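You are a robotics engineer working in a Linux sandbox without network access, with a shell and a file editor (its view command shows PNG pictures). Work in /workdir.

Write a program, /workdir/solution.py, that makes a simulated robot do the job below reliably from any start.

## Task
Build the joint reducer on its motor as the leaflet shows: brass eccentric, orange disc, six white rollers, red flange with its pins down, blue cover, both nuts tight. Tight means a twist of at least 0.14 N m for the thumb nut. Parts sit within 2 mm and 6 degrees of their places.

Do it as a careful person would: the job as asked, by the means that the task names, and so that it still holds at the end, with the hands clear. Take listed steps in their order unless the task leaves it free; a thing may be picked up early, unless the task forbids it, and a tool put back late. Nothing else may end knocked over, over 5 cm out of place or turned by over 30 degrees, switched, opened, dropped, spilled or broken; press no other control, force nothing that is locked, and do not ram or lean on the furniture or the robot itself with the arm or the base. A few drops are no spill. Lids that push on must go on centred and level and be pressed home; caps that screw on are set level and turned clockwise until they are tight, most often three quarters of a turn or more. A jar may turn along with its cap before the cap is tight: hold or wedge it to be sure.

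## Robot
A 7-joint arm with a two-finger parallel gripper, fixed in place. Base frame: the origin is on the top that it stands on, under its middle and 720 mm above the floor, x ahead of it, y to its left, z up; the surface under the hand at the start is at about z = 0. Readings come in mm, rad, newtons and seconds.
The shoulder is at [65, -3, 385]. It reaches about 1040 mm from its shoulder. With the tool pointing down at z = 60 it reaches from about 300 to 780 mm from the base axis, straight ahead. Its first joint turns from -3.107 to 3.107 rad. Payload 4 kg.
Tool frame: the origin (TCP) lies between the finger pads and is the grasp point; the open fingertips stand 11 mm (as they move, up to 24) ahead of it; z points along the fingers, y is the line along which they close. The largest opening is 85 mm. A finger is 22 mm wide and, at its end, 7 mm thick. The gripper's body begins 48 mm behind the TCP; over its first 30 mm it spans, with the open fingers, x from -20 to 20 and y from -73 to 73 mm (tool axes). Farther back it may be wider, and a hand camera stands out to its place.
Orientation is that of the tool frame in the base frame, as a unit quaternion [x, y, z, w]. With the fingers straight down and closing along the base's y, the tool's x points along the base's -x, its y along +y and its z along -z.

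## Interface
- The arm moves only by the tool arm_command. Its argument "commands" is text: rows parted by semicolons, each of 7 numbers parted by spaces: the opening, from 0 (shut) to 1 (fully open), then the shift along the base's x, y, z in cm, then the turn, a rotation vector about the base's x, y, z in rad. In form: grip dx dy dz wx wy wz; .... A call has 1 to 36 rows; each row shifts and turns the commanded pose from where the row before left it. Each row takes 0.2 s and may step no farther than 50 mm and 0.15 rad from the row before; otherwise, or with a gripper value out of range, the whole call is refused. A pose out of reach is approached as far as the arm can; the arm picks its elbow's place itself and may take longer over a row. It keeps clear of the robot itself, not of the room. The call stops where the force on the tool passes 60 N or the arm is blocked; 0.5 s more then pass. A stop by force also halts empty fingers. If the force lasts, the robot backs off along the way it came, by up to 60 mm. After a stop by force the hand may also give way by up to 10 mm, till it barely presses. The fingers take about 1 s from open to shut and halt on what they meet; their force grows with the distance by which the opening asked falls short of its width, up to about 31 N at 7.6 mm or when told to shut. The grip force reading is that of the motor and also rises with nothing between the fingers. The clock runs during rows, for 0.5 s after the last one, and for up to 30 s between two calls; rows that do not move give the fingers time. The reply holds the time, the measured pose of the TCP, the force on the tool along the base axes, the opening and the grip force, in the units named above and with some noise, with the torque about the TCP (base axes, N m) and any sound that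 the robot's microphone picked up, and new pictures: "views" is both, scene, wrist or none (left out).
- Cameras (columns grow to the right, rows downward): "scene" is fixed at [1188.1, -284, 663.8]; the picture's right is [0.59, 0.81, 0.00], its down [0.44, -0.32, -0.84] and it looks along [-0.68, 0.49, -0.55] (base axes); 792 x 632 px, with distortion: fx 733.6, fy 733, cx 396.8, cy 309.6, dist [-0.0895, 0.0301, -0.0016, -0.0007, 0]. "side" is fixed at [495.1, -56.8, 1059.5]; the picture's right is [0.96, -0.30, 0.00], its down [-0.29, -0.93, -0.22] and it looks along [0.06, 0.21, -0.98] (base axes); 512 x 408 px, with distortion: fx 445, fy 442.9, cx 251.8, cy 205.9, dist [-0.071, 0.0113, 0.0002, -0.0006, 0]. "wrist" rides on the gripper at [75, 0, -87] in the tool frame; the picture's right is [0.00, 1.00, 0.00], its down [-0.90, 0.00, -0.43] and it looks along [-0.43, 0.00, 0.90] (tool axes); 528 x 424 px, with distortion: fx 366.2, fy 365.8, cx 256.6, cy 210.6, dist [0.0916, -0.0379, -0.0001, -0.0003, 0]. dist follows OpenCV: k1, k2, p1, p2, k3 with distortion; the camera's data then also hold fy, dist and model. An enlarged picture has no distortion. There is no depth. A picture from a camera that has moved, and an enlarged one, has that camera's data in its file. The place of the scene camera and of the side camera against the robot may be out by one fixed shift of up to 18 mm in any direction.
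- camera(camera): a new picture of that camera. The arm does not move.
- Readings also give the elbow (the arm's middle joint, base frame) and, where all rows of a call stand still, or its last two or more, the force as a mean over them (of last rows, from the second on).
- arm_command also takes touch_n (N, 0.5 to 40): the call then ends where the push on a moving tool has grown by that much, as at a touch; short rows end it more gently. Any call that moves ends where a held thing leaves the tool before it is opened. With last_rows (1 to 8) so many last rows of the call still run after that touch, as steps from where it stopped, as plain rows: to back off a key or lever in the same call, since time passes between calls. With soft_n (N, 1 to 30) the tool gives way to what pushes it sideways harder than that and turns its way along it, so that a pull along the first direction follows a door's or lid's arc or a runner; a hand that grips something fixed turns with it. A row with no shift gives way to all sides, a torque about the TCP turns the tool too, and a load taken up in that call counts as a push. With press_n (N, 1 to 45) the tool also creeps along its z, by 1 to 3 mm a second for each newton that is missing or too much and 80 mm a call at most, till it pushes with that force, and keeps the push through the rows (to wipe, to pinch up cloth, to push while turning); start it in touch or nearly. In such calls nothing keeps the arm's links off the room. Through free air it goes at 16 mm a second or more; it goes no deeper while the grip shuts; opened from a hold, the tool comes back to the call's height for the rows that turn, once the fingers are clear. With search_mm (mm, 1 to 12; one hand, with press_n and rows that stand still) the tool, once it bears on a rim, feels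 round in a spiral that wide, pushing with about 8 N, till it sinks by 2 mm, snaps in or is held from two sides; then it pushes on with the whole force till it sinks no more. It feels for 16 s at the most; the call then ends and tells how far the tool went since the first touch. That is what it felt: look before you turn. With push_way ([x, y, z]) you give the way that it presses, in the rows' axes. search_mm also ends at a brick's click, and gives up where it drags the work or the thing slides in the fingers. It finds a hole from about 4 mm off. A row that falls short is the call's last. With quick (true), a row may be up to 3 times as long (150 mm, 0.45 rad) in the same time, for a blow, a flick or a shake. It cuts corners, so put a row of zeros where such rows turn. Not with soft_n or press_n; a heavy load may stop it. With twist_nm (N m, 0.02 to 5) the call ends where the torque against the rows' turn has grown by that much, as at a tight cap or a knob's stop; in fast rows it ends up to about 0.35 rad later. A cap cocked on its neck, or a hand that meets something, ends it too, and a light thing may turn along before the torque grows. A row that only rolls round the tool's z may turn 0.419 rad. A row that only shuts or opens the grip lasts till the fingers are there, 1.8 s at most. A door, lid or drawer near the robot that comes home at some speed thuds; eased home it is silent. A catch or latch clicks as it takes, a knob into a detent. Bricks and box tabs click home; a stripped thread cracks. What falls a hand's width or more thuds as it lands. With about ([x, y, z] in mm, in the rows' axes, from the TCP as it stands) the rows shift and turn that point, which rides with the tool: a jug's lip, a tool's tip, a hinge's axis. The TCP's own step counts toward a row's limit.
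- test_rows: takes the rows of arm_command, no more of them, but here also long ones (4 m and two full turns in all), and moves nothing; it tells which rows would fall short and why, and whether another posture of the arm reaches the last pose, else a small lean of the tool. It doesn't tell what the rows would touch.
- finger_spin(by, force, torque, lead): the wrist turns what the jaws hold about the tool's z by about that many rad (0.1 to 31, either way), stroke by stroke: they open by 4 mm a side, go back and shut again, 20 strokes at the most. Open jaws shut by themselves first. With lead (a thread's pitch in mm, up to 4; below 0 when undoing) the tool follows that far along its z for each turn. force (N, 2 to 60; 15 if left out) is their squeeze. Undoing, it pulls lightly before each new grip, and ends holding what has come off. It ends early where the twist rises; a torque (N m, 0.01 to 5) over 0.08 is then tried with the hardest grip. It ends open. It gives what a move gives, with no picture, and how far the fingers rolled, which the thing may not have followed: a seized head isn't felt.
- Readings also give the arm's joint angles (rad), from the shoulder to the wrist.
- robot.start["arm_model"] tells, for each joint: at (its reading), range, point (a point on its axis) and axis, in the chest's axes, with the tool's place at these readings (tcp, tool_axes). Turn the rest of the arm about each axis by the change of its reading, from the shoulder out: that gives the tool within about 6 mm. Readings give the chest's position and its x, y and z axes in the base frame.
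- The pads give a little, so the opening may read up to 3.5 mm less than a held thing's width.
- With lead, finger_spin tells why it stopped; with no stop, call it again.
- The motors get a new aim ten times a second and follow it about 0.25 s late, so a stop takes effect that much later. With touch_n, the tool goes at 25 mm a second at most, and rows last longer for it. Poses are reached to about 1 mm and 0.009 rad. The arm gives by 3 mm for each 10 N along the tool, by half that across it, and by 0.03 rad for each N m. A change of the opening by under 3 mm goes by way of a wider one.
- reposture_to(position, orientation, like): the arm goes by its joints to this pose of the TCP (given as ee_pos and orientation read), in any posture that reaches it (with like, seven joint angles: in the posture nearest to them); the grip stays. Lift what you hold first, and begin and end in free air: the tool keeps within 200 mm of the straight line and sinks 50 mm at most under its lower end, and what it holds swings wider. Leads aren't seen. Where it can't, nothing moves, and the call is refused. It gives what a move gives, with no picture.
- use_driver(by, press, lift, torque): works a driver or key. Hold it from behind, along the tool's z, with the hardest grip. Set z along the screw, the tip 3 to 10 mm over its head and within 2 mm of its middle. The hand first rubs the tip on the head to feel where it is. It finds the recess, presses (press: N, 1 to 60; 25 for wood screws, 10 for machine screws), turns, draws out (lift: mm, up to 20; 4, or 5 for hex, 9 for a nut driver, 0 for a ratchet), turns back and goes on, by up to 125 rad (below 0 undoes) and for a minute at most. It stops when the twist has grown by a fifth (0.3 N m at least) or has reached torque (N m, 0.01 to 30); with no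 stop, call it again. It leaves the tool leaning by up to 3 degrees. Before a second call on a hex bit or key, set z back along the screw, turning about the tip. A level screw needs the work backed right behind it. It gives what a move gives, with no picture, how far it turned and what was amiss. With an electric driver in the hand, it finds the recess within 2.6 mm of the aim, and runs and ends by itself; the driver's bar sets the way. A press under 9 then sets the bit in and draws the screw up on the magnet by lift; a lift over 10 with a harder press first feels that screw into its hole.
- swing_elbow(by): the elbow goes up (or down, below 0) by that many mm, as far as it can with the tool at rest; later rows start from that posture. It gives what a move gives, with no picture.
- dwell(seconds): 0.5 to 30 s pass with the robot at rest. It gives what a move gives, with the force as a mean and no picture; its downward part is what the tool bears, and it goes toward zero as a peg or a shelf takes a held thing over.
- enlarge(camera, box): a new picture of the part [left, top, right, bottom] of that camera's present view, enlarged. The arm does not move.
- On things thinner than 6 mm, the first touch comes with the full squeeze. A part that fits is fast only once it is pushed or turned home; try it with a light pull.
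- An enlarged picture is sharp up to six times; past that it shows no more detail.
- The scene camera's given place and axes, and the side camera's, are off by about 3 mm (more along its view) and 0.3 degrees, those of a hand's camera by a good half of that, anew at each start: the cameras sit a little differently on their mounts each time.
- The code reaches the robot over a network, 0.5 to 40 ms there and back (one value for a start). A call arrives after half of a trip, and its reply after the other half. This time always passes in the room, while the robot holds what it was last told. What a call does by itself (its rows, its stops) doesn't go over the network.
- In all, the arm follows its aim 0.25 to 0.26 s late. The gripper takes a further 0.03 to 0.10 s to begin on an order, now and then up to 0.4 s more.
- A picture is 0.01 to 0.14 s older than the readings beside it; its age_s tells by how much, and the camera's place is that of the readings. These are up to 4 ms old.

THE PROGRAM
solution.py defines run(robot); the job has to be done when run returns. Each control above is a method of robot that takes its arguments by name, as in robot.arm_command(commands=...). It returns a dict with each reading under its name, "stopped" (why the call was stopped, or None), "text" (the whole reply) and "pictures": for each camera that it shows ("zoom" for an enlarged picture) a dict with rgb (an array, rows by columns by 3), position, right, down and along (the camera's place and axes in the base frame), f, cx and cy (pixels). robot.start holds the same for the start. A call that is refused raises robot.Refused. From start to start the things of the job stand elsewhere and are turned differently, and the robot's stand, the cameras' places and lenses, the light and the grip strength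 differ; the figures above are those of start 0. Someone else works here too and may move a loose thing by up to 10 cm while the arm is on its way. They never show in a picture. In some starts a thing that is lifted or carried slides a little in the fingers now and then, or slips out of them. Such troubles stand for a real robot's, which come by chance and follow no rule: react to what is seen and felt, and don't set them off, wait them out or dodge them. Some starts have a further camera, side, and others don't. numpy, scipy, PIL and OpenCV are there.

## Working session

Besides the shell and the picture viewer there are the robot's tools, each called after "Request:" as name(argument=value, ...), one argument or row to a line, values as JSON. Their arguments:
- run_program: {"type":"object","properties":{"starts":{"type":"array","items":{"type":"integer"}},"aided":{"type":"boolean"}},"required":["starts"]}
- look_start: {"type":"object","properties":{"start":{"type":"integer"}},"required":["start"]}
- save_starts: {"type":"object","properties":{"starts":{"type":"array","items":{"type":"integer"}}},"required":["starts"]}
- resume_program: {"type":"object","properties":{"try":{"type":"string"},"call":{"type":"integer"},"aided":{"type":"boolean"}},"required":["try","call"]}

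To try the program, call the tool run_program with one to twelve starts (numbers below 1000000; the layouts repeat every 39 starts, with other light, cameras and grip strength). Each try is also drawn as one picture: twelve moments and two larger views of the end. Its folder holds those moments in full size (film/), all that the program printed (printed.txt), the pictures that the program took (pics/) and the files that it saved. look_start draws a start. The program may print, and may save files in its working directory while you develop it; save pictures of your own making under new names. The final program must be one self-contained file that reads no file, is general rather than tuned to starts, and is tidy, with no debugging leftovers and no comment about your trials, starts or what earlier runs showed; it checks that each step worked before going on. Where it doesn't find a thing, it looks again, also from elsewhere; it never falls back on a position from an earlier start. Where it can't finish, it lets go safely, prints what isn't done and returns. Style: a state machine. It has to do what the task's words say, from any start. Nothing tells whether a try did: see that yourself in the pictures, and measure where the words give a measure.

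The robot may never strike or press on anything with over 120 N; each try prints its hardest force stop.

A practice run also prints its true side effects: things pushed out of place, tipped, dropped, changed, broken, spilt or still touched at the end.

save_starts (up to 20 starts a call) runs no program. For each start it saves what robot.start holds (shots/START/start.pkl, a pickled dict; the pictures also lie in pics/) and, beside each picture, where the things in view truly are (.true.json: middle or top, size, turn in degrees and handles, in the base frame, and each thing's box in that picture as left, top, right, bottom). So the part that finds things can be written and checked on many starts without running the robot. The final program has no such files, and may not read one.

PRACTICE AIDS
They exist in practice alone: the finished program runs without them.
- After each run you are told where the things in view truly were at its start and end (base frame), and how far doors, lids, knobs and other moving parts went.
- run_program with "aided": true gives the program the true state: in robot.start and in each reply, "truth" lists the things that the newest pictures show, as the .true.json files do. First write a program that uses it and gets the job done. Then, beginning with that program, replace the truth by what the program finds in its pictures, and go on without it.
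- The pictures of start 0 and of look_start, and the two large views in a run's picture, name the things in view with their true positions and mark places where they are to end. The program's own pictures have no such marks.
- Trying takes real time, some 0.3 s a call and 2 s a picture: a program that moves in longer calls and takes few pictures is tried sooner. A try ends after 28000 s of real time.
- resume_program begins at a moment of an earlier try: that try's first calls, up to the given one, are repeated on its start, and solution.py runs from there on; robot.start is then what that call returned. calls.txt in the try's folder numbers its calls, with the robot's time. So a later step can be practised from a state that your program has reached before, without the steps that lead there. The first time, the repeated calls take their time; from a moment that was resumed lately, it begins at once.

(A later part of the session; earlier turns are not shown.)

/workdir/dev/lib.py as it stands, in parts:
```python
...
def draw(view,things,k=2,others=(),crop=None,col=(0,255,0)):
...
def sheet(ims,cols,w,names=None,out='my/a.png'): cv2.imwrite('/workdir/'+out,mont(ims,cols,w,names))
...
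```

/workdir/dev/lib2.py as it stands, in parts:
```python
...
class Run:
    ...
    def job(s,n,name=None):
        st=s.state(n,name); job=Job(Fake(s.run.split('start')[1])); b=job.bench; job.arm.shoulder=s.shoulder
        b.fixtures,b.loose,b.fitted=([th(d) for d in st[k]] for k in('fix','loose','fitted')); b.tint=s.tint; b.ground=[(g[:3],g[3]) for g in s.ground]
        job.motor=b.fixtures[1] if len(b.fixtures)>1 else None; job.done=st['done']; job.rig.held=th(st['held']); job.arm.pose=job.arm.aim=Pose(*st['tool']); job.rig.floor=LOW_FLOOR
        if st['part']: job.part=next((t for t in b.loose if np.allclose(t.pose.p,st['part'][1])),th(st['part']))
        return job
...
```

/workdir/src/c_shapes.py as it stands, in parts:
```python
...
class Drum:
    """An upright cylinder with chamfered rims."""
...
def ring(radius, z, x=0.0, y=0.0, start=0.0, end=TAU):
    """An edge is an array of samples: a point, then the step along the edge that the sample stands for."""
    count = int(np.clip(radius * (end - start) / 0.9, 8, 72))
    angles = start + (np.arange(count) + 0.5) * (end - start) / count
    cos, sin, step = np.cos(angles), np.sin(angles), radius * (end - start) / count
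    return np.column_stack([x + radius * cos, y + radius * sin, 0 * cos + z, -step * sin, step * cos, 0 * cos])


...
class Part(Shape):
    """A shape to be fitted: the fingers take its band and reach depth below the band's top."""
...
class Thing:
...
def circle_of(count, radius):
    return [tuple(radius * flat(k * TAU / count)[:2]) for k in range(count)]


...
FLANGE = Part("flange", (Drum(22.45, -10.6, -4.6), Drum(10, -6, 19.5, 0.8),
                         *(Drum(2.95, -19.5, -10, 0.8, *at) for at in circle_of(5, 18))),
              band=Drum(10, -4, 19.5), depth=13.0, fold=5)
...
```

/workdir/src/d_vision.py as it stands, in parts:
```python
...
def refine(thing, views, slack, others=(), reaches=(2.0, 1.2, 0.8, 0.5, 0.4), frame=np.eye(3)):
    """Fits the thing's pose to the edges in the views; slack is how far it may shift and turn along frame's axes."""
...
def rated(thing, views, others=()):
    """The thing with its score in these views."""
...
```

```bash
cd /workdir && cat src/h_job.py
```

```text
# ---------------------------------------------------------------- the job

@dataclass(frozen=True)
class Step:
    """A part's place over the motor's plate, the top of what it goes over, and how far it is then screwed down."""
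    shape: Part
    place: tuple
    entry: float
    thread: float = 0.0


STEPS = (Step(ECCENTRIC, (-THROW, 0, 6), SHAFT_HEIGHT), Step(DISC, (-THROW, 0, 5), 12.0),
         *(Step(ROLLER, (*at, 10), PIN_HEIGHT if k % 3 else STUD_HEIGHT) for k, at in enumerate(circle_of(6, PIN_CIRCLE))),
         Step(FLANGE, (0, 0, 23), SHAFT_HEIGHT), Step(COVER, (0, 0, 29), 42.5),
         *(Step(NUT, (side * PIN_CIRCLE, 0, 39), STUD_HEIGHT, 6.0) for side in (1, -1)))
NUT_TORQUE, NUT_PITCH = 0.2, 1.0
ECCENTRIC_LEEWAY = np.radians(2.5)
MOST_SETBACKS, MOST_GRASPS = 18, 18
SURVEYS = ((260, 440, 0.0), (230, 350, 0.5), (400, 440, 0.5))


class Job:
    """The states. Each is a method that does its work, checks it and returns the next state, or raises Trouble."""

    def __init__(self, robot):
        self.rig = Rig(robot)
        self.arm, self.bench, self.planner = self.rig.arm, self.rig.bench, Planner(self.rig)
        self.motor = self.sighting = self.part = self.stance = self.origin = self.retreat = self.lost = None
        self.ready = self.for_seat = self.tight = self.dropped = False
        self.done = self.setbacks = self.grasps = self.surveys = self.misfits = 0

    @property
    def step(self):
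        return STEPS[self.done]

    @property
    def seat(self):
        return self.motor.pose @ Pose(np.array(self.step.place) + PLATE_TOP * UP)

    # Finding things

    def start(self):
        self.rig.untwist()
        return self.find_motor

    def find_motor(self):
        """Looks down on the bench from above its near part, at one bearing after another."""
        rig = self.rig
        rig.floor = HIGH_FLOOR
        for bearing in (0.0, 0.5, -0.5, 1.0, -1.0, 1.5, -1.5):
            if rig.stand_off(at_height(self.arm.shoulder + 480 * flat(bearing), 0), 450, heading=bearing):
                for guess in motor_guesses(rig.look(), 2):
                    view = rig.look_at(guess + 50 * UP, 85)
                    self.sighting = view, fit_motor(view, guess)
                    if self.sighting[1].score > 0.5:
                        return self.measure_motor
        raise Trouble("the motor is nowhere to be seen")

    def measure_motor(self):
        """Looks at the motor from three sides, which also tells how the camera really sits on the hand."""
        rig, (view, motor) = self.rig, self.sighting
        sightings, close_ups = [(view, motor.pose)], []
        shaft = at_height(motor.pose.p, PLATE_TOP + SHAFT_HEIGHT)
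        rig.floor = 120.0
        for side in (0.0, 1.75, -1.75):
            if rig.stand_off(shaft, 185, -CAMERA_SLANT, self.arm.bearing(shaft) + side):
                view = rig.look_at(shaft - 15 * UP, 62)
                seen = refine(slide(motor, view, 10, 1.0), [view], (5, 5, 4, 0.01, 0.01, 0.05), reaches=(3, 2, 1.2, 0.8, 0.5, 0.4, 0.3))
                if seen.score > 0.45:
                    sightings.append((view, seen.pose))
                    close_ups.append(rig.look_at(shaft, 0))
        if len(close_ups) < 2:
            raise Trouble("the motor could not be measured")
        pose, rig.mount_error = calibrate(sightings)
        for view in close_ups:
            view.camera = view.stated @ rig.mount_error
        flats = [sum(refine(Thing(SHAFT_END, pose.turned(UP * half)), [view], (0.2, 0.2, 0, 0, 0, 0), reaches=(0.4, 0.3)).score
                     for view in close_ups) for half in (0, np.pi)]
        self.motor = Thing(MOTOR, pose.turned(UP * np.pi * np.argmax(flats)))
        self.bench.fixtures.append(self.motor)
        return self.survey

    def survey(self):
        """Looks over the whole bench, each time from other places."""
        rig, bench, middle, views = self.rig, self.bench, self.motor.pose.p, []
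        radius, distance, offset = SURVEYS[self.surveys % len(SURVEYS)]
        self.surveys += 1
        wall_known = any(thing.shape is LEAFLET for thing in bench.fixtures)
        radius, rig.floor = (radius, LOW_FLOOR) if wall_known else (min(radius, SURVEYS[0][0]), HIGH_FLOOR)
        for place in [middle, *(middle + radius * flat(self.arm.bearing(middle) + offset + k * TAU / 6) for k in range(6))]:
            if rig.stand_off(place, distance, heading=self.arm.bearing(place), without=bench.things()):
                views += rig.tiles()
        if not views:
            raise Trouble("the bench could not be looked over")
        bench.fixtures += find_fixtures(views, self.motor, bench.fixtures)
        bench.loose = [thing for thing in bench.loose if thing.shape is not CLUTTER]
        bench.tint = bench_tint(views) if bench.tint is None else bench.tint
        bench.take_stock(views)
        bench.ground += bare_ground(views, bench.fixtures, [thing for thing in bench.loose if thing.shape is not CLUTTER], bench.tint)
        rig.floor = LOW_FLOOR
        return self.choose

    def search(self):
        """Looks round the place where a part was lost."""
        place, self.lost = at_height(self.lost, 0), None
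        if self.rig.stand_off(place, 330, without=self.bench.things()):
            self.bench.take_stock(self.rig.tiles())
        return self.choose

    def choose(self):
        if self.done == len(STEPS):
            return self.park
        parts = [thing for thing in self.bench.loose if thing.shape is self.step.shape]
        if not parts:
            self.setbacks += 3
            return self.survey if self.setbacks <= MOST_SETBACKS else self.give_up
        self.part = max(parts, key=lambda part: min(part.score, 0.62) + 0.25 * is_upright(part.pose) - 0.3 * part.refusals
                        - apart(part.pose.p, self.seat.p) / 1e4)
        return self.inspect

    def inspect(self):
        """Measures the part from close by, from the side and from above, and takes stock of its neighbours."""
        rig, bench, part, views = self.rig, self.bench, self.part, []
        place = part.pose.p
        for slant, spread in ((-0.9, 0.2), (0.0, 0.9)):
            if rig.stand_off(place, 170 + part.shape.size, slant, spread=spread, without=[part]):
                views.insert(0, rig.look_at(place, part.shape.size + 24))
        if not views:
            part.refusals += 1
            raise Trouble("the camera cannot get a view of the part")
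        seen = identify(PALE if part.shape in PALE else (part.shape,), place, views, bench.things(part), 0.55)
        bench.loose.remove(part)
        if not is_upright(part.pose):
            seen = likeliest([seen, refine(part, views, (2, 2, 1.5, 0.15, 0.15, 0.15), bench.things())], 1)[0]
        if seen.score < 0.45:
            self.lost = place if is_upright(part.pose) else None
            if seen.score > 0.33 or self.lost is None:
                bench.loose.append(Thing(CLUTTER, Pose(at_height(place, 0))))
            raise Trouble(f"there is no {part.shape.name} where one was seen")
        self.part = replace(settled(seen, bench.fixtures), refusals=part.refusals)
        bench.loose.append(self.part)
        bench.take_stock([rig.look()], self.part)
        self.ready = seen.shape is self.step.shape
        if seen.shape is not part.shape:
            return self.choose
        return self.read_pins if self.ready and seen.shape is FLANGE and seen.pose.axis[2] > 0.95 else self.plan

    def read_pins(self):
        """Looks under the flange's plate to see how its pins are turned; if they do not show, it must go elsewhere first."""
        rig, part = self.rig, self.part
        foot = part.pose @ (0, 0, -13)
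        for side in (None, 1.5, -1.5):
            if rig.stand_off(foot, 190, -1.1, side and self.arm.bearing(foot) + side, 0.2, [part]):
                yaw = pins_turn(part, rig.look_at(foot, 26), self.bench.things(part))
                if yaw is not None:
                    part.pose = part.pose.turned(UP * (yaw - part.pose.yaw))
                    return self.plan
        self.ready = self.grasps >= 3
        return self.plan

    # Handling a part

    def plan(self):
        """Takes the part straight to its seat if it can, else to a better place first, else moves its neighbour."""
        part, planner = self.part, self.planner
        self.stance = planner.straight_grasp(part, self.seat) if self.ready else None
        self.for_seat = self.stance is not None
        self.stance = self.stance or planner.regrasp(part)
        if self.stance:
            return self.pick
        part.refusals += 1
        self.setbacks += 1
        near = [thing for thing in self.bench.loose if thing.shape is not CLUTTER and thing.refusals < part.refusals
                and apart(thing.pose.p, part.pose.p) < thing.shape.size + 70]
        if not near or self.setbacks > MOST_SETBACKS:
            raise Trouble(f"the fingers cannot get at the {part.shape.name}")
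        self.part = min(near, key=lambda thing: apart(thing.pose.p, part.pose.p) - thing.shape.size)
        return self.inspect

    def pick(self):
        rig, arm, part, stance = self.rig, self.arm, self.part, self.stance
        self.grasps += 1
        if self.grasps > MOST_GRASPS:
            return self.give_up
        self.planner.failed.append(stance.pose)
        arm.grip(stance.opening)
        rig.travel(stance.hover)
        view = rig.look_at(part.pose.p, part.shape.size + 20)
        seen = refine(part, [view], (1, 1, 0, 0, 0, 0), self.bench.things(part))
        if seen.shown > 3 * part.shape.size and (seen.score < 0.33 or apart(seen.pose.p, part.pose.p) > 2.5):
            raise Trouble(f"the {part.shape.name} has moved")
        self.retreat = stance.hover.p
        rig.approach(stance.pose)
        if abs(arm.grip(0) - stance.width) > 3.5:
            arm.grip(stance.opening)
            raise Trouble(f"the fingers did not get the {part.shape.name}")
        self.planner.failed.pop()
        held = arm.pose.inverse() @ part.pose
        rig.held, arm.load_width = Thing(part.shape, held.shifted((0, 0 if part.shape.lobed else -held.p[1], 0))), arm.width
        self.bench.loose.remove(part)
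        if self.for_seat and self.step.thread and apart(part.pose.p, self.seat.p) < 2:
            return self.screw
        self.origin = stance
        rig.feel_held(carried=False)
        self.back_out()
        return self.carry if self.for_seat else self.set_down

    def back_out(self):
        if self.retreat is not None:
            self.arm.move(Pose(self.retreat, self.arm.aim.R), 15.0)
            self.retreat = None

    def set_down(self):
        rig, arm = self.rig, self.arm
        stance = self.planner.setting_down(rig.held, arm.width) or self.origin
        place = stance.pose @ rig.held.pose
        rig.travel(stance.hover)
        rig.feel_held()
        goal = stance.pose.shifted(UP * (place.p[2] - (stance.pose @ rig.held.pose.p)[2]))
        self.retreat = stance.hover.p
        rig.approach(goal.shifted(3 * UP))
        arm.correct(goal.shifted(-3 * UP), 2.0, touch_n=3)
        self.part = Thing(rig.held.shape, arm.pose @ rig.held.pose)
        self.bench.loose.append(self.part)
        self.planner.used_spots.append(self.part.pose.p)
        rig.release(stance.opening)
        self.back_out()
        return self.inspect if self.part.shape is self.step.shape else self.choose

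    def carry(self):
        """Brings the part over its seat, and again if it has shifted in the fingers on the way."""
        rig = self.rig
        for _ in range(3):
            stance, before = self.planner.seating(rig.held, self.seat), rig.held.pose
            if not stance:
                break
            rig.travel(stance.hover)
            rig.feel_held()
            self.stance = replace(stance, pose=stance.pose @ before @ rig.held.pose.inverse())
            if np.linalg.norm(before.p - rig.held.pose.p) < 1.5 and angle_between(before.axis, rig.held.pose.axis) < 0.03:
                return self.insert
        return self.set_down

    def insert(self):
        """Lowers the part onto its seat, or onto its thread; where it catches, the hand feels for the hole."""
        rig, arm, step = self.rig, self.arm, self.step
        goal = self.stance.pose.shifted(UP * step.thread)
        self.retreat = self.stance.hover.p
        rig.approach(self.stance.pose.shifted(UP * (step.entry + 2 - step.place[2] - step.shape.surface[:, 2].min())))
        arm.correct(goal.shifted(-2 * UP), 2.0 if step.thread else 4.0, touch_n=4 if step.thread else 8)
        for _ in range(2):
            if arm.pose.p[2] > goal.p[2] + 2:
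                arm.press([STILL] * 3, press_n=12, search_mm=3)
        if arm.pose.p[2] > goal.p[2] + 2:
            self.misfits += 1
            raise Trouble(f"the {step.shape.name} does not go home")
        if step.thread:
            return self.screw
        rig.release(self.stance.opening)
        return self.verify

    def screw(self):
        """Turns the nut down until the twist rises to the tightening torque."""
        self.rig.held = None
        stops = (self.arm.spin(by=30, torque=NUT_TORQUE, lead=NUT_PITCH) for _ in range(6))
        self.tight = "rose to the torque" in next(filter(None, stops), "")
        return self.verify

    def verify(self):
        """Looks whether the part is on its seat, stuck above it, or gone."""
        rig, bench, step, seat = self.rig, self.bench, self.step, self.seat
        self.back_out()
        views, things = [rig.look_at(seat.p, step.shape.size + 24)], bench.things()
        slack = (0.7, 0.7, 1.0, 0, 0, 0.1 * (step.shape.fold < 24))
        seated, *raised = (refine(Thing(step.shape, seat.shifted(UP * up)), views, slack, things) for up in (0, *range(5, 32, 3)))
        seen = best([seated] + [replace(thing, score=thing.score - 0.08) for thing in raised])
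        if seen.score > 0.4 and seen.pose.p[2] < seat.p[2] + 3.5 and (self.tight or not step.thread):
            bench.fitted.append(Thing(step.shape, seat))
            self.done += 1
            self.setbacks = self.grasps = self.misfits = 0
            self.tight = False
            self.planner = Planner(rig)
            return self.align if step.shape is DISC or (step.shape is ROLLER and self.step.shape is FLANGE) else self.choose
        if seen.score > 0.4:
            bench.loose.append(seen)
        else:
            self.lost = seat.p
        raise Trouble(f"the {step.shape.name} is not on its seat")

    def align(self):
        """The eccentric has play on its shaft: if the parts round it have pushed it round, the fingertips wipe it back."""
        rig, arm, eccentric = self.rig, self.arm, self.bench.fitted[0]
        stance = self.planner.astride_shaft(self.motor)
        for _ in range(5 if stance else 0):
            arm.grip(stance.opening)
            rig.travel(stance.hover)
            angle = eccentric_turn(eccentric, rig.look_at(eccentric.pose.p, 24), self.bench.things(eccentric))
            if angle is None or abs(angle) < ECCENTRIC_LEEWAY:
                break
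            arm.grip(stance.width)
            self.retreat = stance.hover.p
            rig.approach(stance.pose)
            arm.press([STILL] * 5 + [(np.zeros(3), -angle / 4 * UP)] * 4 + [STILL] * 2, press_n=5)
            self.back_out()
        return self.choose

    # Troubles and endings

    def after(self, trouble):
        """The state that follows a trouble."""
        self.setbacks += 1
        self.dropped = isinstance(trouble, Dropped)
        if self.dropped:
            self.lost, self.rig.held, self.arm.load_width = self.arm.pose @ self.rig.held.pose.p, None, 0.0
        beyond = self.setbacks - MOST_SETBACKS
        return self.recover if beyond <= 0 else self.give_up if beyond <= 5 else None

    def recover(self):
        if self.dropped and apart(self.lost, self.seat.p) < 5:
            self.lost = None
            return self.verify
        self.back_out()
        if self.motor is None:
            return self.find_motor
        if self.rig.held:
            return self.carry if self.for_seat and self.misfits % 2 else self.set_down
        return self.choose if self.lost is None else self.search

    def give_up(self):
        self.setbacks = max(self.setbacks, MOST_SETBACKS + 1)
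        self.back_out()
        if self.rig.held:
            self.set_down()
        return self.park

    def park(self):
        self.rig.travel(self.rig.neutral(Pose(at_height(self.arm.pose.p, 350))))
        return None


def run(robot):
    job = Job(robot)
    state = job.start
    while state:
        try:
            state = state()
        except (Trouble, robot.Refused) as trouble:
            state = job.after(trouble)
    if job.done < len(STEPS):
        print("Not done:", ", ".join(step.shape.name for step in STEPS[job.done:]))
    else:
        print("The reducer is built.")
```

```bash
cd /workdir && cat dev/hooks.py dev/lib2.py dev/lib.py dev/digest.py dev/t_yaw.py dev/ed.py dev/build.py; ls runs | tail -30
```

```text
import json,functools,pickle,time,traceback
LOG=open('log.txt','w')
def log(*a): print(*a,file=LOG,flush=True)
np.set_printoptions(precision=1,suppress=True,linewidth=220)
VIEWS=[]; TRACE=[]; STATES=[]; G={}
NAMES={'brass eccentric':ECCENTRIC,'lobed disc':DISC,'ring roller':ROLLER,'output flange':FLANGE,'reducer cover':COVER,'thumb nut':NUT}
class Spy:
    def __init__(s,r): s.r=r; s.start=r.start; s.Refused=r.Refused; s.n=0; s.last=r.start; s.truth=r.start.get('truth') or []; s.clock=0
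    def __getattr__(s,k):
        f=getattr(s.r,k)
        def g(**kw):
            rep=f(**kw); s.n+=1; s.last=rep; s.clock=rep.get('clock',s.clock)
            if k in('camera','enlarge'): s.truth=rep.get('truth') or []
            t=rep['text']
            if 'joint angles' in rep and k not in('camera','enlarge'): TRACE.append((s.n,rep['ee_pos'],rep['orientation'],rep['joint angles'],rep['gripper_width'],kw.get('commands'),time.time()))
            if k=='finger_spin' or 'press_n' in kw or rep.get('stopped') or 'sound' in t or 'heard' in t:
                log('     ',s.n,k,{a:b for a,b in kw.items() if a not in('commands','position','orientation','like')},'p',np.array(rep.get('ee_pos',0)),'w',rep.get('gripper_width'),'|',t[t.rfind(']]')+2:].replace('\n',' ')[:170])
            return rep
        return g
def near_truth(thing):
    T=[t for t in G['robot'].truth if NAMES.get(t['name']) is thing.shape]
    if not T: return ''
    t=min(T,key=lambda t:np.linalg.norm(thing.pose.p-t['centre']))
    return f"err{thing.pose.p-t['centre']} truetilt {t['tilt']}"
def show(t): return f"{t.shape.name[:4]}{t.pose.p.round().astype(int)}"+('' if t.shape is CLUTTER else f"t{np.degrees(angle_between(t.pose.axis,UP)):.0f}s{t.score*100:.0f}")
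def dump(t): return t and (t.shape.name,t.pose.p,t.pose.R,t.score)
_view=Rig.view
def view(self,picture):
    v=_view(self,picture); v.n=self.robot.n
    VIEWS.append(dict(n=v.n,pic={k:x for k,x in picture.items() if k!='rgb'},tool=(v.blinds[0].pose.p,v.blinds[0].pose.R),width=self.arm.width,mount=(self.mount_error.p,self.mount_error.R),truth=self.robot.truth))
    return v
Rig.view=view
_untwist=Rig.untwist
def untwist(self):
    log('   UNTWIST',self.arm.pose.p,self.arm.joints); _untwist(self)
Rig.untwist=untwist
_feel=Rig.feel_held
def feel(self,**kw):
    b=self.held.pose; v=_feel(self,**kw); h=self.held
    log('   held',self.robot.n,h.pose.p,'d',h.pose.p-b.p,np.degrees(turn_of(h.pose.R@b.R.T)),f's{h.score:.2f} w{self.arm.width}',near_truth(Thing(h.shape,v.blinds[0].pose@h.pose))); return v
Rig.feel_held=feel
_stock=Bench.take_stock
def stock(self,views,*a):
    b=list(self.loose); _stock(self,views,*a)
    new=[show(t) for t in self.loose if t not in b]; gone=[show(t) for t in b if t not in self.loose]
    if new or gone: log('   stock +',' '.join(new),' -',' '.join(gone))
Bench.take_stock=stock
_identify=identify
def identify(shapes,place,views,things,sure=None):
    t=_identify(shapes,place,views,things,*([sure] if sure else []))
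    if sure: log('   ident',[v.n for v in views],show(t),'d',t.pose.p-place,near_truth(t))
    return t
_pins=pins_turn
def pins_turn(f,v,o):
    y=_pins(f,v,o); T=[t for t in G['robot'].truth if t['name']=='output flange']
    log('   pins',v.n,y and round(np.degrees(y)),'err',y and T and round(np.degrees(wrap(y-np.radians(T[0]['yaw']+36),TAU/5)),1)); return y
_shaft=eccentric_turn
def eccentric_turn(e,v,o):
    y=_shaft(e,v,o); T=[t for t in G['robot'].truth if t['name']=='brass eccentric']
    log('   shaft',v.n,y and round(np.degrees(y),1),'true',T and round(np.degrees(wrap(np.radians(T[0]['yaw']+180)-e.pose.yaw)),1)); return y
_best=best
def best(things):
    things=list(things); t=_best(things)
    if G.get('state')=='verify': log('   verify',(G['job'].seat.inverse()@t.pose).p,f'yaw{np.degrees((G["job"].seat.inverse()@t.pose).yaw):.1f} s{t.score:.2f}',[round(x.score*100) for x in things],near_truth(t))
    return t
def wrap_state(name):
    f=getattr(Job,name)
    def g(self):
        G['job']=self; G['state']=name; r=G['robot']; t0=time.process_time(); n0=r.n
        STATES.append(dict(n=r.n,state=name,done=self.done,fix=[dump(t) for t in self.bench.fixtures],loose=[dump(t) for t in self.bench.loose],fitted=[dump(t) for t in self.bench.fitted],part=dump(self.part),held=dump(self.rig.held),tool=(self.arm.pose.p,self.arm.pose.R)))
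        note=''
        try:
            nxt=f(self)
            if name=='plan' and self.stance:
                l=np.degrees(np.linalg.norm(lean_and_heading(self.stance.pose)[0])); note=f'seat={self.for_seat} lean{l:.0f} m{self.stance.merit:.2f} w{self.stance.width:.0f} o{self.stance.opening:.0f} h{(self.stance.pose.inverse()@self.part.pose).p}'
            if name=='survey': note=' '.join(show(t) for t in self.bench.fixtures[1:])+f' ground{len(self.bench.ground)}'
            if name=='choose' and self.done<12 and self.part: note=show(self.part)
            if name=='insert': note=f'{self.arm.pose.p-self.stance.pose.p}'
            return nxt
        except Exception as e:
            note=f'!!! {type(e).__name__}: {e}'
            if isinstance(e,(Trouble,r.Refused)): G.setdefault('troubles',[]).append(f'{self.done}:{name}:{str(e)[-22:]}')
            raise
        finally:
            log(f'{n0}-{r.n} [{self.done}] {name} {time.process_time()-t0:.0f}s',note)
            if name in('survey','verify','park','recover'): pickle.dump((VIEWS,STATES,np.array([[*p,d] for p,d in self.bench.ground]),self.bench.tint,self.arm.shoulder),open('views.pkl','wb'))
    g.__name__=name; setattr(Job,name,g)
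for _n in 'start find_motor measure_motor survey search choose inspect read_pins align plan pick set_down carry insert screw verify recover give_up park'.split(): wrap_state(_n)
_run=run
def run(robot):
    G['robot']=robot=Spy(robot)
    try: _run(robot)
    except Exception: log(traceback.format_exc()); print('CRASH',traceback.format_exc()[-300:])
    j=G['job']; pickle.dump((VIEWS,STATES,np.array([[*p,d] for p,d in j.bench.ground]),j.bench.tint,j.arm.shoulder),open('views.pkl','wb'))
    pickle.dump(TRACE,open('trace.pkl','wb'))
    print(f'calls {robot.n} cpu {time.process_time():.0f}',' '.join(G.get('troubles',[]))[:400])
from lib import *
SH={s.name:s for s in (MOTOR,PEDESTAL,LEAFLET,PEG_BOARD,DISC_HOLDER,CLUTTER,ECCENTRIC,DISC,ROLLER,FLANGE,COVER,NUT)}
NAMES={'brass eccentric':ECCENTRIC,'lobed disc':DISC,'ring roller':ROLLER,'output flange':FLANGE,'reducer cover':COVER,'thumb nut':NUT}
def th(d): return d and Thing(SH[d[0]],Pose(d[1],d[2]),d[3])
def show(t): return f"{t.shape.name[:4]}{t.pose.p.round().astype(int)}"+('' if t.shape is CLUTTER else f"t{np.degrees(angle_between(t.pose.axis,UP)):.0f}s{t.score*100:.0f}")
class Fake:
    Refused=KeyError
    def __init__(s,n): s.start=pickle.load(open(f'/workdir/shots/{int(n)%39}/start.pkl','rb'))
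class Run:
    def __init__(s,run):
        s.run=run; s.recs,s.states,s.ground,s.tint,s.shoulder=pickle.load(open(f'/workdir/runs/{run}/views.pkl','rb'))
        fs=[f for f in glob.glob(f'/workdir/runs/{run}/pics/*.png') if not os.path.basename(f).startswith('000') and 'scene' not in f and 'side' not in f]
        s.fs=sorted(fs,key=lambda f:int(os.path.basename(f).split('_')[0])); s.ns=[r['n'] for r in s.recs]
    def rec(s,n): return s.recs[s.ns.index(n)]
    def img(s,n): return cv2.imread(s.fs[s.ns.index(n)])
    def __getitem__(s,n):
        r=s.rec(n); v=View({**r['pic'],'rgb':s.img(n)[:,:,::-1]},Pose(*r['mount']),[Thing(hand_shape(round(r['width'])),Pose(*r['tool']))]); v.n=n; v.truth=r['truth']; return v
    def between(s,a,b): return [n for n in s.ns if a<n<=b]
    def state(s,n,name=None): return [x for x in s.states if x['n']<=n and name in(None,x['state'])][-1]
    def job(s,n,name=None):
        st=s.state(n,name); job=Job(Fake(s.run.split('start')[1])); b=job.bench; job.arm.shoulder=s.shoulder
        b.fixtures,b.loose,b.fitted=([th(d) for d in st[k]] for k in('fix','loose','fitted')); b.tint=s.tint; b.ground=[(g[:3],g[3]) for g in s.ground]
        job.motor=b.fixtures[1] if len(b.fixtures)>1 else None; job.done=st['done']; job.rig.held=th(st['held']); job.arm.pose=job.arm.aim=Pose(*st['tool']); job.rig.floor=LOW_FLOOR
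        if st['part']: job.part=next((t for t in b.loose if np.allclose(t.pose.p,st['part'][1])),th(st['part']))
        return job
def pics(run,ns,cols=4,w=380):
    R=run if isinstance(run,Run) else Run(run); sheet([R.img(n) for n in ns],cols,w,[str(n) for n in ns])
import sys,json,glob,os,pickle,time
sys.path.insert(0,'/workdir/dev')
exec(''.join(open(f).read() for f in sorted(glob.glob('/workdir/src/*.py'))),globals())
from mont import mont
np.set_printoptions(precision=2,suppress=True,linewidth=200)
def pic(path):
    path=path[:-4] if path.endswith('.png') else path[:-5] if path.endswith('.json') else path
    d=json.load(open(path+'.json')); d['rgb']=cv2.imread(path+'.png')[:,:,::-1].copy(); return d
def draw(view,things,k=2,others=(),crop=None,col=(0,255,0)):
    im=cv2.resize(view.rgb[:,:,::-1],None,fx=k,fy=k,interpolation=cv2.INTER_CUBIC); allp=[]
    for t in things:
        _,px,n,w=view.outline(t,others); allp+=list(px)
        for p in px: cv2.circle(im,tuple(int(x) for x in np.round(((p+.5)*k-.5)*16)),12,col,-1,cv2.LINE_AA,4)
    if crop and allp:
        allp=np.array(allp)*k; c=(allp.min(0)+allp.max(0))/2; h=(allp.max(0)-allp.min(0)).max()/2*crop
        im=im[int(max(0,c[1]-h)):int(c[1]+h),int(max(0,c[0]-h*1.25)):int(c[0]+h*1.25)]
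    return im
if os.path.exists('/workdir/my/a.png'): os.remove('/workdir/my/a.png')
def sheet(ims,cols,w,names=None,out='my/a.png'): cv2.imwrite('/workdir/'+out,mont(ims,cols,w,names))
def run_views(run):
    """views of a run by call number"""
    fs=sorted(f for f in glob.glob(f'/workdir/runs/{run}/pics/*.png') if not os.path.basename(f).startswith('000'))
    fs.sort(key=lambda f:int(os.path.basename(f).split('_')[0]))
    recs=pickle.load(open(f'/workdir/runs/{run}/views.pkl','rb'))
    class L(dict):
        def __missing__(s,n):
            k=[r['n'] for r in recs].index(n); r=recs[k]; f=[fs[k]]
            v=View({**r['pic'],'rgb':cv2.imread(f[0])[:,:,::-1]},Pose(*r['mount']),[Thing(hand_shape(round(r['width'])),Pose(*r['tool']))]); v.n=n; v.tool=Pose(*r['tool']); v.width=r['width']; s[n]=v; return v
    d=L(); d.off=[]; d.recs=recs; d.ns=[r['n'] for r in recs]; return d
RUNS=sorted(os.path.basename(f) for f in glob.glob('/workdir/runs/01[01]_*'))
def survey(run):
    s=pickle.load(open(f'/workdir/runs/{run}/survey.pkl','rb')); V=run_views(run); return s,V,Thing(MOTOR,Pose(*s['motor']))
import sys,re,glob,numpy as np
for d in sorted(sum((glob.glob(f'/workdir/runs/{a}*') for a in sys.argv[1:]),[])):
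    L=open(d+'/log.txt').read().split('\n'); print('##',d[14:])
    S={'ident':[],'held':[],'verify':[]}; spins=[]; ins=[]
    for i,l in enumerate(L):
        w=l.split()
        if not w: continue
        if w[0]=='ident': S['ident'].append(re.search(r'([a-z])[a-z]+\[.*?\]t\d+s(-?\d+)',l).expand(r'\1\2'))
        elif w[0]=='held':
            m=re.search(r'd \[(.*?)\] \[(.*?)\] s(-?[\d.]+)',l); dd=np.array(m[1].split(),float); rr=np.array(m[2].split(),float); S['held'].append(float(m[3]))
            if np.abs(dd).max()>1.6 or np.abs(rr).max()>2.5 or float(m[3])<0.42: print('  ',l.strip()[:130],'<',[x for x in L[i:i+9] if re.match(r'\d+-',x)][0][:24])
        elif w[0]=='verify': S['verify'].append(re.search(r's(-?[\d.]+) \[',l)[1][2:])
        elif 'finger_spin' in l: spins.append(re.search(r'rolled: ([-\d.]+)',l)[1][:4]+('!' if 'twist' in l else '?'+l.split('stopped')[1][:60]+'? ' if 'stopped' in l else ''))
        elif w[0] in('pins','shaft'): ins.append(' '.join([w[0][0]]+w[2:]).replace(' true ','/').replace(' err ','/').replace(' ',''))
        elif 'search_mm' in l: ins.append(w[0]+':'+l.split('|')[1].strip()[18:34])
        elif '!!!' in l or 'UNTWIST' in l or 'Traceback' in l or ('arm_command' in l and 'as much as was asked' not in l and 'left the tool' not in l): print('  ',l.strip()[:170])
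        elif w[0]=='stock' and i>4: print('  ',l.strip()[:150])
    print('   ident',' '.join(S['ident']),'| held min %.2f'%min(S['held'],default=0),'| ver',' '.join(S['verify']),'| spin',' '.join(spins),'| srch',' '.join(ins))
from lib2 import *
for run in sorted(os.path.basename(f) for a in sys.argv[1:] for f in glob.glob(f'/workdir/runs/{a}*')):
    if not os.path.exists(f'/workdir/runs/{run}/views.pkl'): continue
    R=Run(run)
    if len(R.states[-1]['fix'])<2: continue
    m=th(R.states[-1]['fix'][1]); my=round(np.degrees(m.pose.yaw)/15)*15+180; out=[]
    for name,k0,per in (('brass eccentric',0,360),('lobed disc',1,72),('output flange',8,72)):
        last=None; o=[]
        for r in R.recs:
            st=R.state(r['n']-1)
            if st['done']<k0 or (st['done']==k0 and st['state'] not in('carry','insert','verify')): continue
            for t in r['truth']:
                if t['name']==name:
                    k=(t['yaw']-my+per/2)%per-per/2
                    if last is None or abs(k-last)>.9: o.append(f"{st['done']}{st['state'][:1]}:{k:.0f}"); last=k
        out.append(name.split()[1][:3]+' '+' '.join(o))
    L=open(f'/workdir/runs/{run}/log.txt').read().split('\n')
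    ins=[(m.pose.R.T@np.array(l[l.index('s [')+3:-1].split(),float)).round(1).tolist()+['S']*('search_mm' in L[i-1]) for i,l in enumerate(L) if '[1] insert' in l and '!!!' not in l]
    print(run[4:],' | '.join(out),ins)
def sub(path,a,b):
    path='/workdir/'+path if '/' in path else __import__('glob').glob(f'/workdir/src/{path}_*.py')[0]
    s=open(path).read(); assert s.count(a)==1,(path,a,s.count(a)); open(path,'w').write(s.replace(a,b))
def between(path,a,b,new):
    path='/workdir/'+path if '/' in path else __import__('glob').glob(f'/workdir/src/{path}_*.py')[0]
    s=open(path).read(); i=s.index(a); j=s.index(b,i) if b else len(s); open(path,'w').write(s[:i]+new+s[j:])
import sys,glob
tail=sys.argv[1:] 
s=''.join(open(f).read() for f in sorted(glob.glob('/workdir/src/*.py')))
for t in tail: s+='\n\n'+open(t).read()
open('/workdir/solution.py','w').write(s)
018_start220
018_start221
018_start231
019_start16
019_start18
019_start201
019_start205
019_start215
019_start217
019_start219
019_start32
020_start240
020_start241
020_start244
020_start250
020_start252
020_start254
020_start258
020_start259
021_start254
022_start251
022_start257
022_start262
022_start264
022_start265
022_start267
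022_start271
022_start272
023_start3
023_start8
```

View /workdir/start0/pics/000_scene.png

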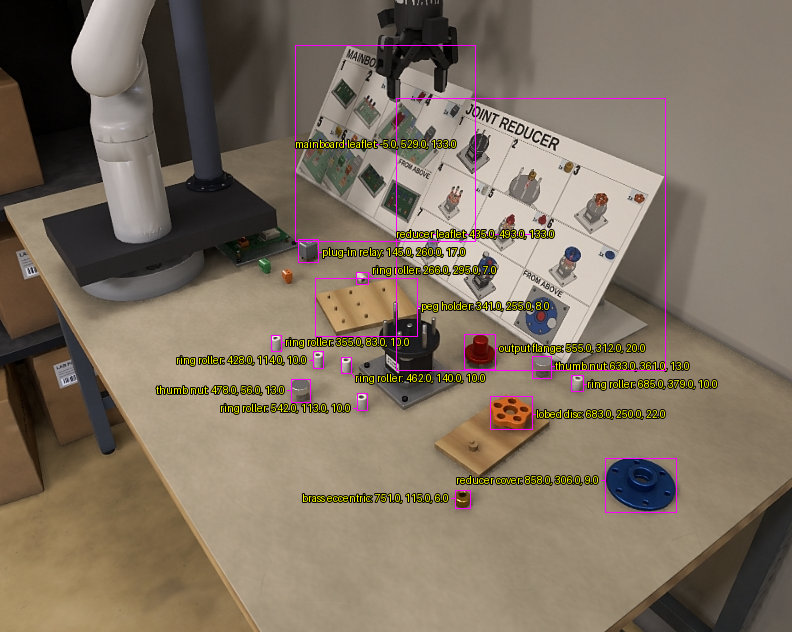

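```bash
cd /workdir/dev && export OMP_NUM_THREADS=1 OPENBLAS_NUM_THREADS=1 && python3 t_yaw.py 020 022; cat t_ecc2.py; grep -n "shaft\|align" ../runs/022_start262/log.txt | head -30
```

```text
start240 ecc 0c:1 0v:0 1v:1 | dis 1c:0 | fla 8c:-2 [[-0.7, 0.5, -0.4]]
start241 ecc 0c:5 0v:4 | dis 1c:0 | fla 8c:2 8v:1 [[-0.1, -0.2, 0.8]]
start244 ecc 0c:0 0v:1 1v:0 9v:-1 | dis 1c:0 6v:1 | fla 8c:1 8v:0 [[-0.4, -0.3, 0.2]]
start250 ecc 0c:0 1v:2 8v:3 | dis 1c:0 8v:1 | fla 8c:2 [[0.4, -0.1, -0.5, 'S']]
start252 ecc 0c:0 | dis 1c:0 | fla 8c:1 8v:2 [[0.3, -0.5, -1.7]]
start254 ecc 0c:0 1v:6 | dis 1c:0 | fla 8c:-2 [[-0.4, -0.2, 0.6]]
start258 ecc 0c:-1 0v:-5 1v:-1 | dis 1c:0 | fla 8c:2 [[-0.8, 0.4, 0.3]]
start259 ecc 0c:0 0v:1 1v:4 5v:5 | dis 1c:0 | fla 8c:1 [[0.0, 0.6, 0.0, 'S']]
start251 ecc 0c:1 1v:-5 2a:-4 8a:-3 | dis 1c:0 8v:1 | fla 8c:1 8v:0 [[-0.1, 1.3, -0.1, 'S']]
start257 ecc 0c:-1 1v:2 | dis 1c:0 | fla 8c:-1 8v:-2 [[-0.4, 0.1, 0.3, 'S']]
start262 ecc 0c:0 0v:1 1v:13 2a:12 4v:14 8v:12 | dis 1c:0 4v:1 6v:0 | fla 8c:-2 [[0.1, -0.6, -0.6, 'S']]
start264 ecc 0c:-1 0c:0 1v:-1 | dis 1c:0 | fla 8c:-1 8v:0 [[-0.0, 0.4, -1.8]]
start265 ecc 0c:0 0v:1 1v:3 | dis 1c:0 | fla 8c:-2 [[-0.0, 0.3, 0.3]]
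start267 ecc 0c:-1 0v:0 1v:-4 8a:-3 | dis 1c:0 1v:1 8v:0 | fla 8c:-2 8v:-1 [[-0.1, -0.1, -0.7, 'S']]
start271 ecc 0c:1 1v:2 7v:5 8a:4 | dis 1c:0 | fla 8c:1 [[-0.0, -0.2, 0.8]]
start272 ecc 0c:0 1v:-1 | dis 1c:0 | fla  [[-0.4, 0.5, 0.6]]
from lib2 import *
import itertools
data=[]
for run in sorted(os.path.basename(f) for f in glob.glob('/workdir/runs/020_*')):
    R=Run(run); ns=[int(l.split()[1]) for l in open(f'/workdir/runs/{run}/log.txt') if l.startswith('   shaft')]
    for n in ns[:2]+ns[2:][-1:]:
        job=R.job(n-1,'align'); v=R[n]; m=job.motor; my=round(np.degrees(m.pose.yaw)/15)*15+180
        tr=[(t['yaw']-my+180)%360-180 for t in v.truth if t['name']=='brass eccentric'][0]; data.append((run,n,job,v,tr))
for run in sorted(os.path.basename(f) for f in glob.glob('/workdir/runs/01[68]_*')):
    if not os.path.exists(f'/workdir/runs/{run}/views.pkl'): continue
    R=Run(run)
    for a in R.states:
        if a['state']=='verify' and a['done'] in(1,):
            job=R.job(a['n'],'verify'); v=R[R.between(a['n'],a['n']+4)[0]]; m=job.motor; my=round(np.degrees(m.pose.yaw)/15)*15+180
            data.append((run,v.n,job,v,[(t['yaw']-my+180)%360-180 for t in v.truth if t['name']=='brass eccentric'][0]))
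print([d[4] for d in data]); print('side',[int(np.sign((d[2].motor.pose.inverse()@d[3].camera.p)[0])) for d in data])
for c in (0.4,0.5,0.6,0.7,0.8):
    S=ECCENTRIC if c is None else Shape('top',(Drum(8.9,-6,4.5),),(ring(8.97,5.3),ring(8.27,6),*d_outline(4.95,3.97,6,THROW),*d_outline(4.95-c,3.97-c,6-c,THROW)),0)
    errs=[];sc=[];gap=[]
    for run,n,job,v,tr in data:
        m=job.motor; e=job.bench.fitted[0]; others=job.bench.things(e)
        fits=[refine(Thing(S,m.pose@Pose(np.zeros(3),turn_z(y))@Pose(np.array([-THROW,0,78]))),[v],(.7,.7,.5,0,0,.1),others,reaches=(1.2,.8,.5,.4,.3)) for y in np.arange(-.36,.37,.09)]
        b=best(fits); errs.append(np.degrees(wrap(b.pose.yaw-m.pose.yaw))-tr); sc.append(b.score)
        gap.append(b.score-max([f.score for f in fits if abs(wrap(f.pose.yaw-b.pose.yaw))>.08],default=0))
    print(c,'score %.3f gap %.3f min %.3f rms %.2f'%(np.mean(sc),np.mean(gap),np.min(gap),np.sqrt(np.mean(np.square(errs)))),np.round(errs).astype(int).tolist())
31:   shaft 112 12.0 true 12.9
33:   shaft 123 -1.6 true 11.9
34:109-123 [2] align 1s 
124:   shaft 362 -1.8 true 13.9
125:359-362 [8] align 1s 
```

```bash
cd /workdir && for d in runs/018_* runs/020_* runs/022_*; do [ -f $d/log.txt ] && awk -v d=${d#runs/} '/left the tool/{l=$0; sub(/.*\} p /,"",l); sub(/\|.*/,"",l)} /Dropped/{printf "%s %s %s %s @%s", d, $1,$2,$3,l; f=1; next} f&&/ident/{s=$0; sub(/.*\] [a-z]+\[/,"[",s); sub(/ d \[.*/,"",s); print " -> " s; f=0} END{if(f)print ""}' $d/log.txt; done
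```

```text
018_start198 290-301 [7] pick @ -> [ 0.8 -0.9 -0. ] truetilt 0
018_start219 252-253 [6] carry @[ 516.9 -199.4  152.1] w 0.0  -> [ 0.3  0.4 -0.4] truetilt 0
020_start240 448-449 [11] set_down @[568.8  41.3  99.8] w 0.0  -> [ 1.4 -2.8 -0.7] truetilt 180
022_start251 76-87 [0] pick @ -> [ 0.2  0.5 -1.3] truetilt 0
022_start251 108-109 [0] carry @[589.  224.7 145.8] w 0.0  -> [-0.1  0.9 -0. ] truetilt 0
022_start251 408-409 [6] carry @[589.  224.7 145.8] w 0.0  -> [ 0.   1.3 -0.4] truetilt 90
022_start251 645-654 [8] pick @[592.  283.5 151.7] w 0.1  -> [-1.1 -1.7 -2.2] truetilt 0
022_start264 357-358 [6] set_down @[386.4 493.3  78.4] w 0.0  -> [-1.1 -0.4  0.4] truetilt 90
022_start271 545-546 [11] set_down @[285.7 192.2  90.5] w 0.1  -> [ 0.5  0.3 -1.2] truetilt 71
022_start272 81-82 [0] carry @[606.6 264.7 144.4] w 0.0  -> [1.  1.2 0.8] truetilt 0
022_start272 376-377 [8] carry @[560.1 267.9 161.1] w 0.0  -> [ 1.6  0.8 -0.2] truetilt 115
```

```bash
cd /workdir/dev && export OMP_NUM_THREADS=1 OPENBLAS_NUM_THREADS=1 && grep -n "\[8\]\|ident" ../runs/022_start272/log.txt | sed -n '12,60p' | cut -c1-170
```

```text
129:   ident [334, 332] roll[625  63  10]t0s71 d [ 0.2 -0.4 -0.3] err[ 1.6 -0.7  0.1] truetilt 0
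140:354-356 [8] verify 1s 
142:356-359 [8] align 1s 
143:359-359 [8] choose 0s flan[544 313  21]t0s80
144:   ident [364, 362] flan[543 313  20]t0s67 d [-0.6  0.8 -0.5] err[0.1 0.4 0.3] truetilt 0
145:359-365 [8] inspect 2s 
147:365-367 [8] read_pins 1s 
148:367-367 [8] plan 1s seat=True lean0 m1.75 w20 o29 h[ 0.   0.  30.3]
150:367-376 [8] pick 1s 
152:376-377 [8] carry 1s !!! Dropped: the part slipped out of the fingers
153:377-377 [8] recover 0s 
154:377-382 [8] search 1s 
155:382-382 [8] choose 0s flan[543 313  20]t0s67
157:382-411 [8] survey 14s moto[576 205   0]t0s100 leaf[552 386   0]t0s79 leaf[ 45 434   0]t0s82 peg [390 194   0]t0s78 disc[696 205   0]t0s73 ground7294
158:411-411 [8] choose 0s flan[313 378  17]t116s48
159:   ident [415, 413] flan[314 378  18]t116s47 d [ 0.4 -0.   1. ] err[ 1.6  0.8 -0.2] truetilt 115
160:411-416 [8] inspect 4s 
161:416-416 [8] plan 0s !!! Trouble: the fingers cannot get at the flange
162:416-416 [8] recover 0s 
163:416-416 [8] choose 0s flan[314 378  18]t116s47
164:   ident [420, 418] flan[314 378  19]t116s47 d [-0.  -0.1  1.1] err[1.6 0.7 0.9] truetilt 115
165:416-421 [8] inspect 5s 
166:421-421 [8] plan 0s !!! Trouble: the fingers cannot get at the flange
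167:421-421 [8] recover 0s 
168:421-421 [8] choose 0s flan[313 378  17]t115s48
169:   ident [425, 423] flan[313 379  18]t116s38 d [-0.8  1.4  0.7] err[0.6 2.  0. ] truetilt 115
170:421-426 [8] inspect 4s 
171:426-426 [8] plan 0s !!! Trouble: the fingers cannot get at the flange
172:426-426 [8] recover 0s 
173:426-426 [8] choose 0s flan[313 378  17]t115s50
174:   ident [430, 428] flan[314 378  19]t116s44 d [ 0.4 -0.2  1.7] err[1.5 0.7 0.8] truetilt 115
175:426-431 [8] inspect 5s 
176:431-431 [8] plan 0s !!! Trouble: the fingers cannot get at the flange
177:431-431 [8] recover 0s 
178:431-431 [8] choose 0s flan[313 378  18]t115s49
179:   ident [435, 433] flan[313 377  18]t116s48 d [ 0.3 -0.3  0.4] err[ 1.5  0.5 -0.1] truetilt 115
180:431-436 [8] inspect 4s 
181:436-436 [8] plan 0s !!! Trouble: the fingers cannot get at the flange
182:436-436 [8] recover 0s 
183:436-436 [8] choose 0s flan[313 378  18]t115s49
184:   ident [440, 438] flan[312 379  18]t116s39 d [-0.8  1.1  0.4] err[0.4 1.6 0.2] truetilt 115
185:436-441 [8] inspect 4s 
186:441-441 [8] plan 0s !!! Trouble: the fingers cannot get at the flange
187:441-441 [8] recover 0s 
188:441-441 [8] choose 0s flan[313 378  18]t115s51
189:   ident [445, 443] flan[316 380  28]t30s17 d [3.3 1.9 9.3] err[4.3 2.6 9.6] truetilt 115
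190:441-446 [8] inspect 5s 
191:446-446 [8] plan 0s !!! Trouble: the fingers cannot get at the flange
192:446-446 [8] recover 0s 
```

```bash
cd /workdir/dev && export OMP_NUM_THREADS=1 OPENBLAS_NUM_THREADS=1 && cat > t_fl4.py <<'E'
from lib2 import *
R=Run('022_start272'); job=R.job(416,'plan'); p=job.part
ims=[]
for n in (413,415,423,443):
    v=R[n]; ims.append(cv2.resize(v.rgb[:,:,::-1],None,fx=1,fy=1))
for n in (413,415,423,443):
    v=R[n]; ims.append(draw(v,[p],k=1))
sheet(ims,4,440)
E
python3 t_fl4.py
```

```text
(no output)
```

View /workdir/my/a.png

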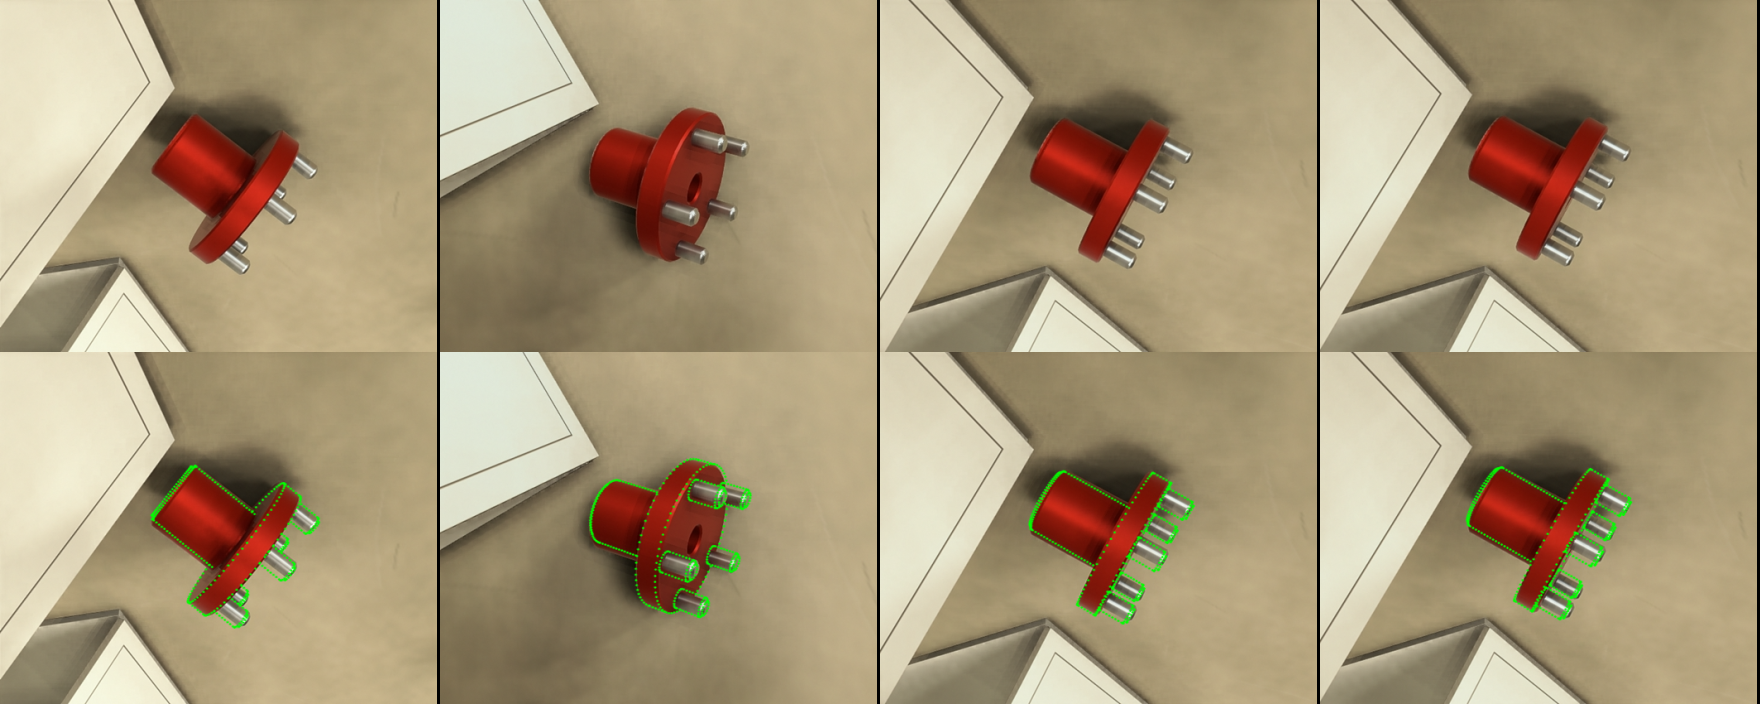

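```bash
cd /workdir/dev && export OMP_NUM_THREADS=1 OPENBLAS_NUM_THREADS=1 && cat > t_fl5.py <<'E'
from lib2 import *
R=Run('022_start272'); job=R.job(416,'plan'); p=job.part
ns=[413,415,418,420,423,425,428,430,433,435,438,440,443,445]
V=[R[n] for n in ns[:8]+ns[12:]]
def mk(d):
    return Part("flange",(Drum(d['pr'],d['pl'],d['ph'],d['pc']),Drum(d['hr'],-6,d['ht'],d['hc']),*(Drum(d['nr'],d['nt'],-9,d['nc'],*at) for at in circle_of(5,d['c']))),
        (ring(d['br'],d['pl']),),band=FLANGE.band,depth=13,fold=5)
d=dict(pr=22.45,pl=-10.6,ph=-4.6,pc=0.5,hr=10,ht=19.5,hc=.8,nr=2.95,nt=-19.5,nc=.8,c=18,br=4.5)
poses=[p.pose]*len(V)
def fit(d):
    global poses
    S=mk(d); f=[refine(Thing(S,q),[v],(1,1,1,.03,.03,.03),reaches=(1.2,.8,.5,.3)) for q,v in zip(poses,V)]; poses=[x.pose for x in f]; return np.mean([x.score for x in f])
def sc(d):
    S=mk(d); return np.mean([rated(Thing(S,q),[v]).score for q,v in zip(poses,V)])
print(fit(d))
for it in range(4):
    for k in d:
        c=[d[k]+x for x in ((-.6,-.4,-.2,0,.2,.4,.6) if it<2 else (-.2,-.1,0,.1,.2))]
        c=[x for x in c if x>0.05 or k in('pl','ph','nt')]
        d[k]=round(max(c,key=lambda x:sc({**d,k:x})),2)
    print(round(fit(d),3),d)
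sheet([draw(V[k],[Thing(mk(d),poses[k])],k=2,crop=1.15) for k in (0,1,4)],3,600)
E
python3 t_fl5.py
```

```text
0.4607670715484238
0.662 {'pr': 22.45, 'pl': -11.0, 'ph': -4.2, 'pc': 0.5, 'hr': 10.4, 'ht': 19.1, 'hc': 0.8, 'nr': 2.35, 'nt': -19.9, 'nc': 1.0, 'c': 18, 'br': 4.7}
0.699 {'pr': 22.45, 'pl': -11.2, 'ph': -4.0, 'pc': 0.5, 'hr': 10.8, 'ht': 18.9, 'hc': 0.8, 'nr': 2.55, 'nt': -20.1, 'nc': 1.0, 'c': 18, 'br': 4.5}
0.704 {'pr': 22.35, 'pl': -11.1, 'ph': -3.9, 'pc': 0.4, 'hr': 10.8, 'ht': 18.9, 'hc': 0.8, 'nr': 2.45, 'nt': -20.2, 'nc': 1.0, 'c': 18, 'br': 4.5}
0.733 {'pr': 22.15, 'pl': -11.0, 'ph': -3.8, 'pc': 0.2, 'hr': 10.8, 'ht': 18.9, 'hc': 0.6, 'nr': 2.45, 'nt': -20.1, 'nc': 1.0, 'c': 18, 'br': 4.3}
```

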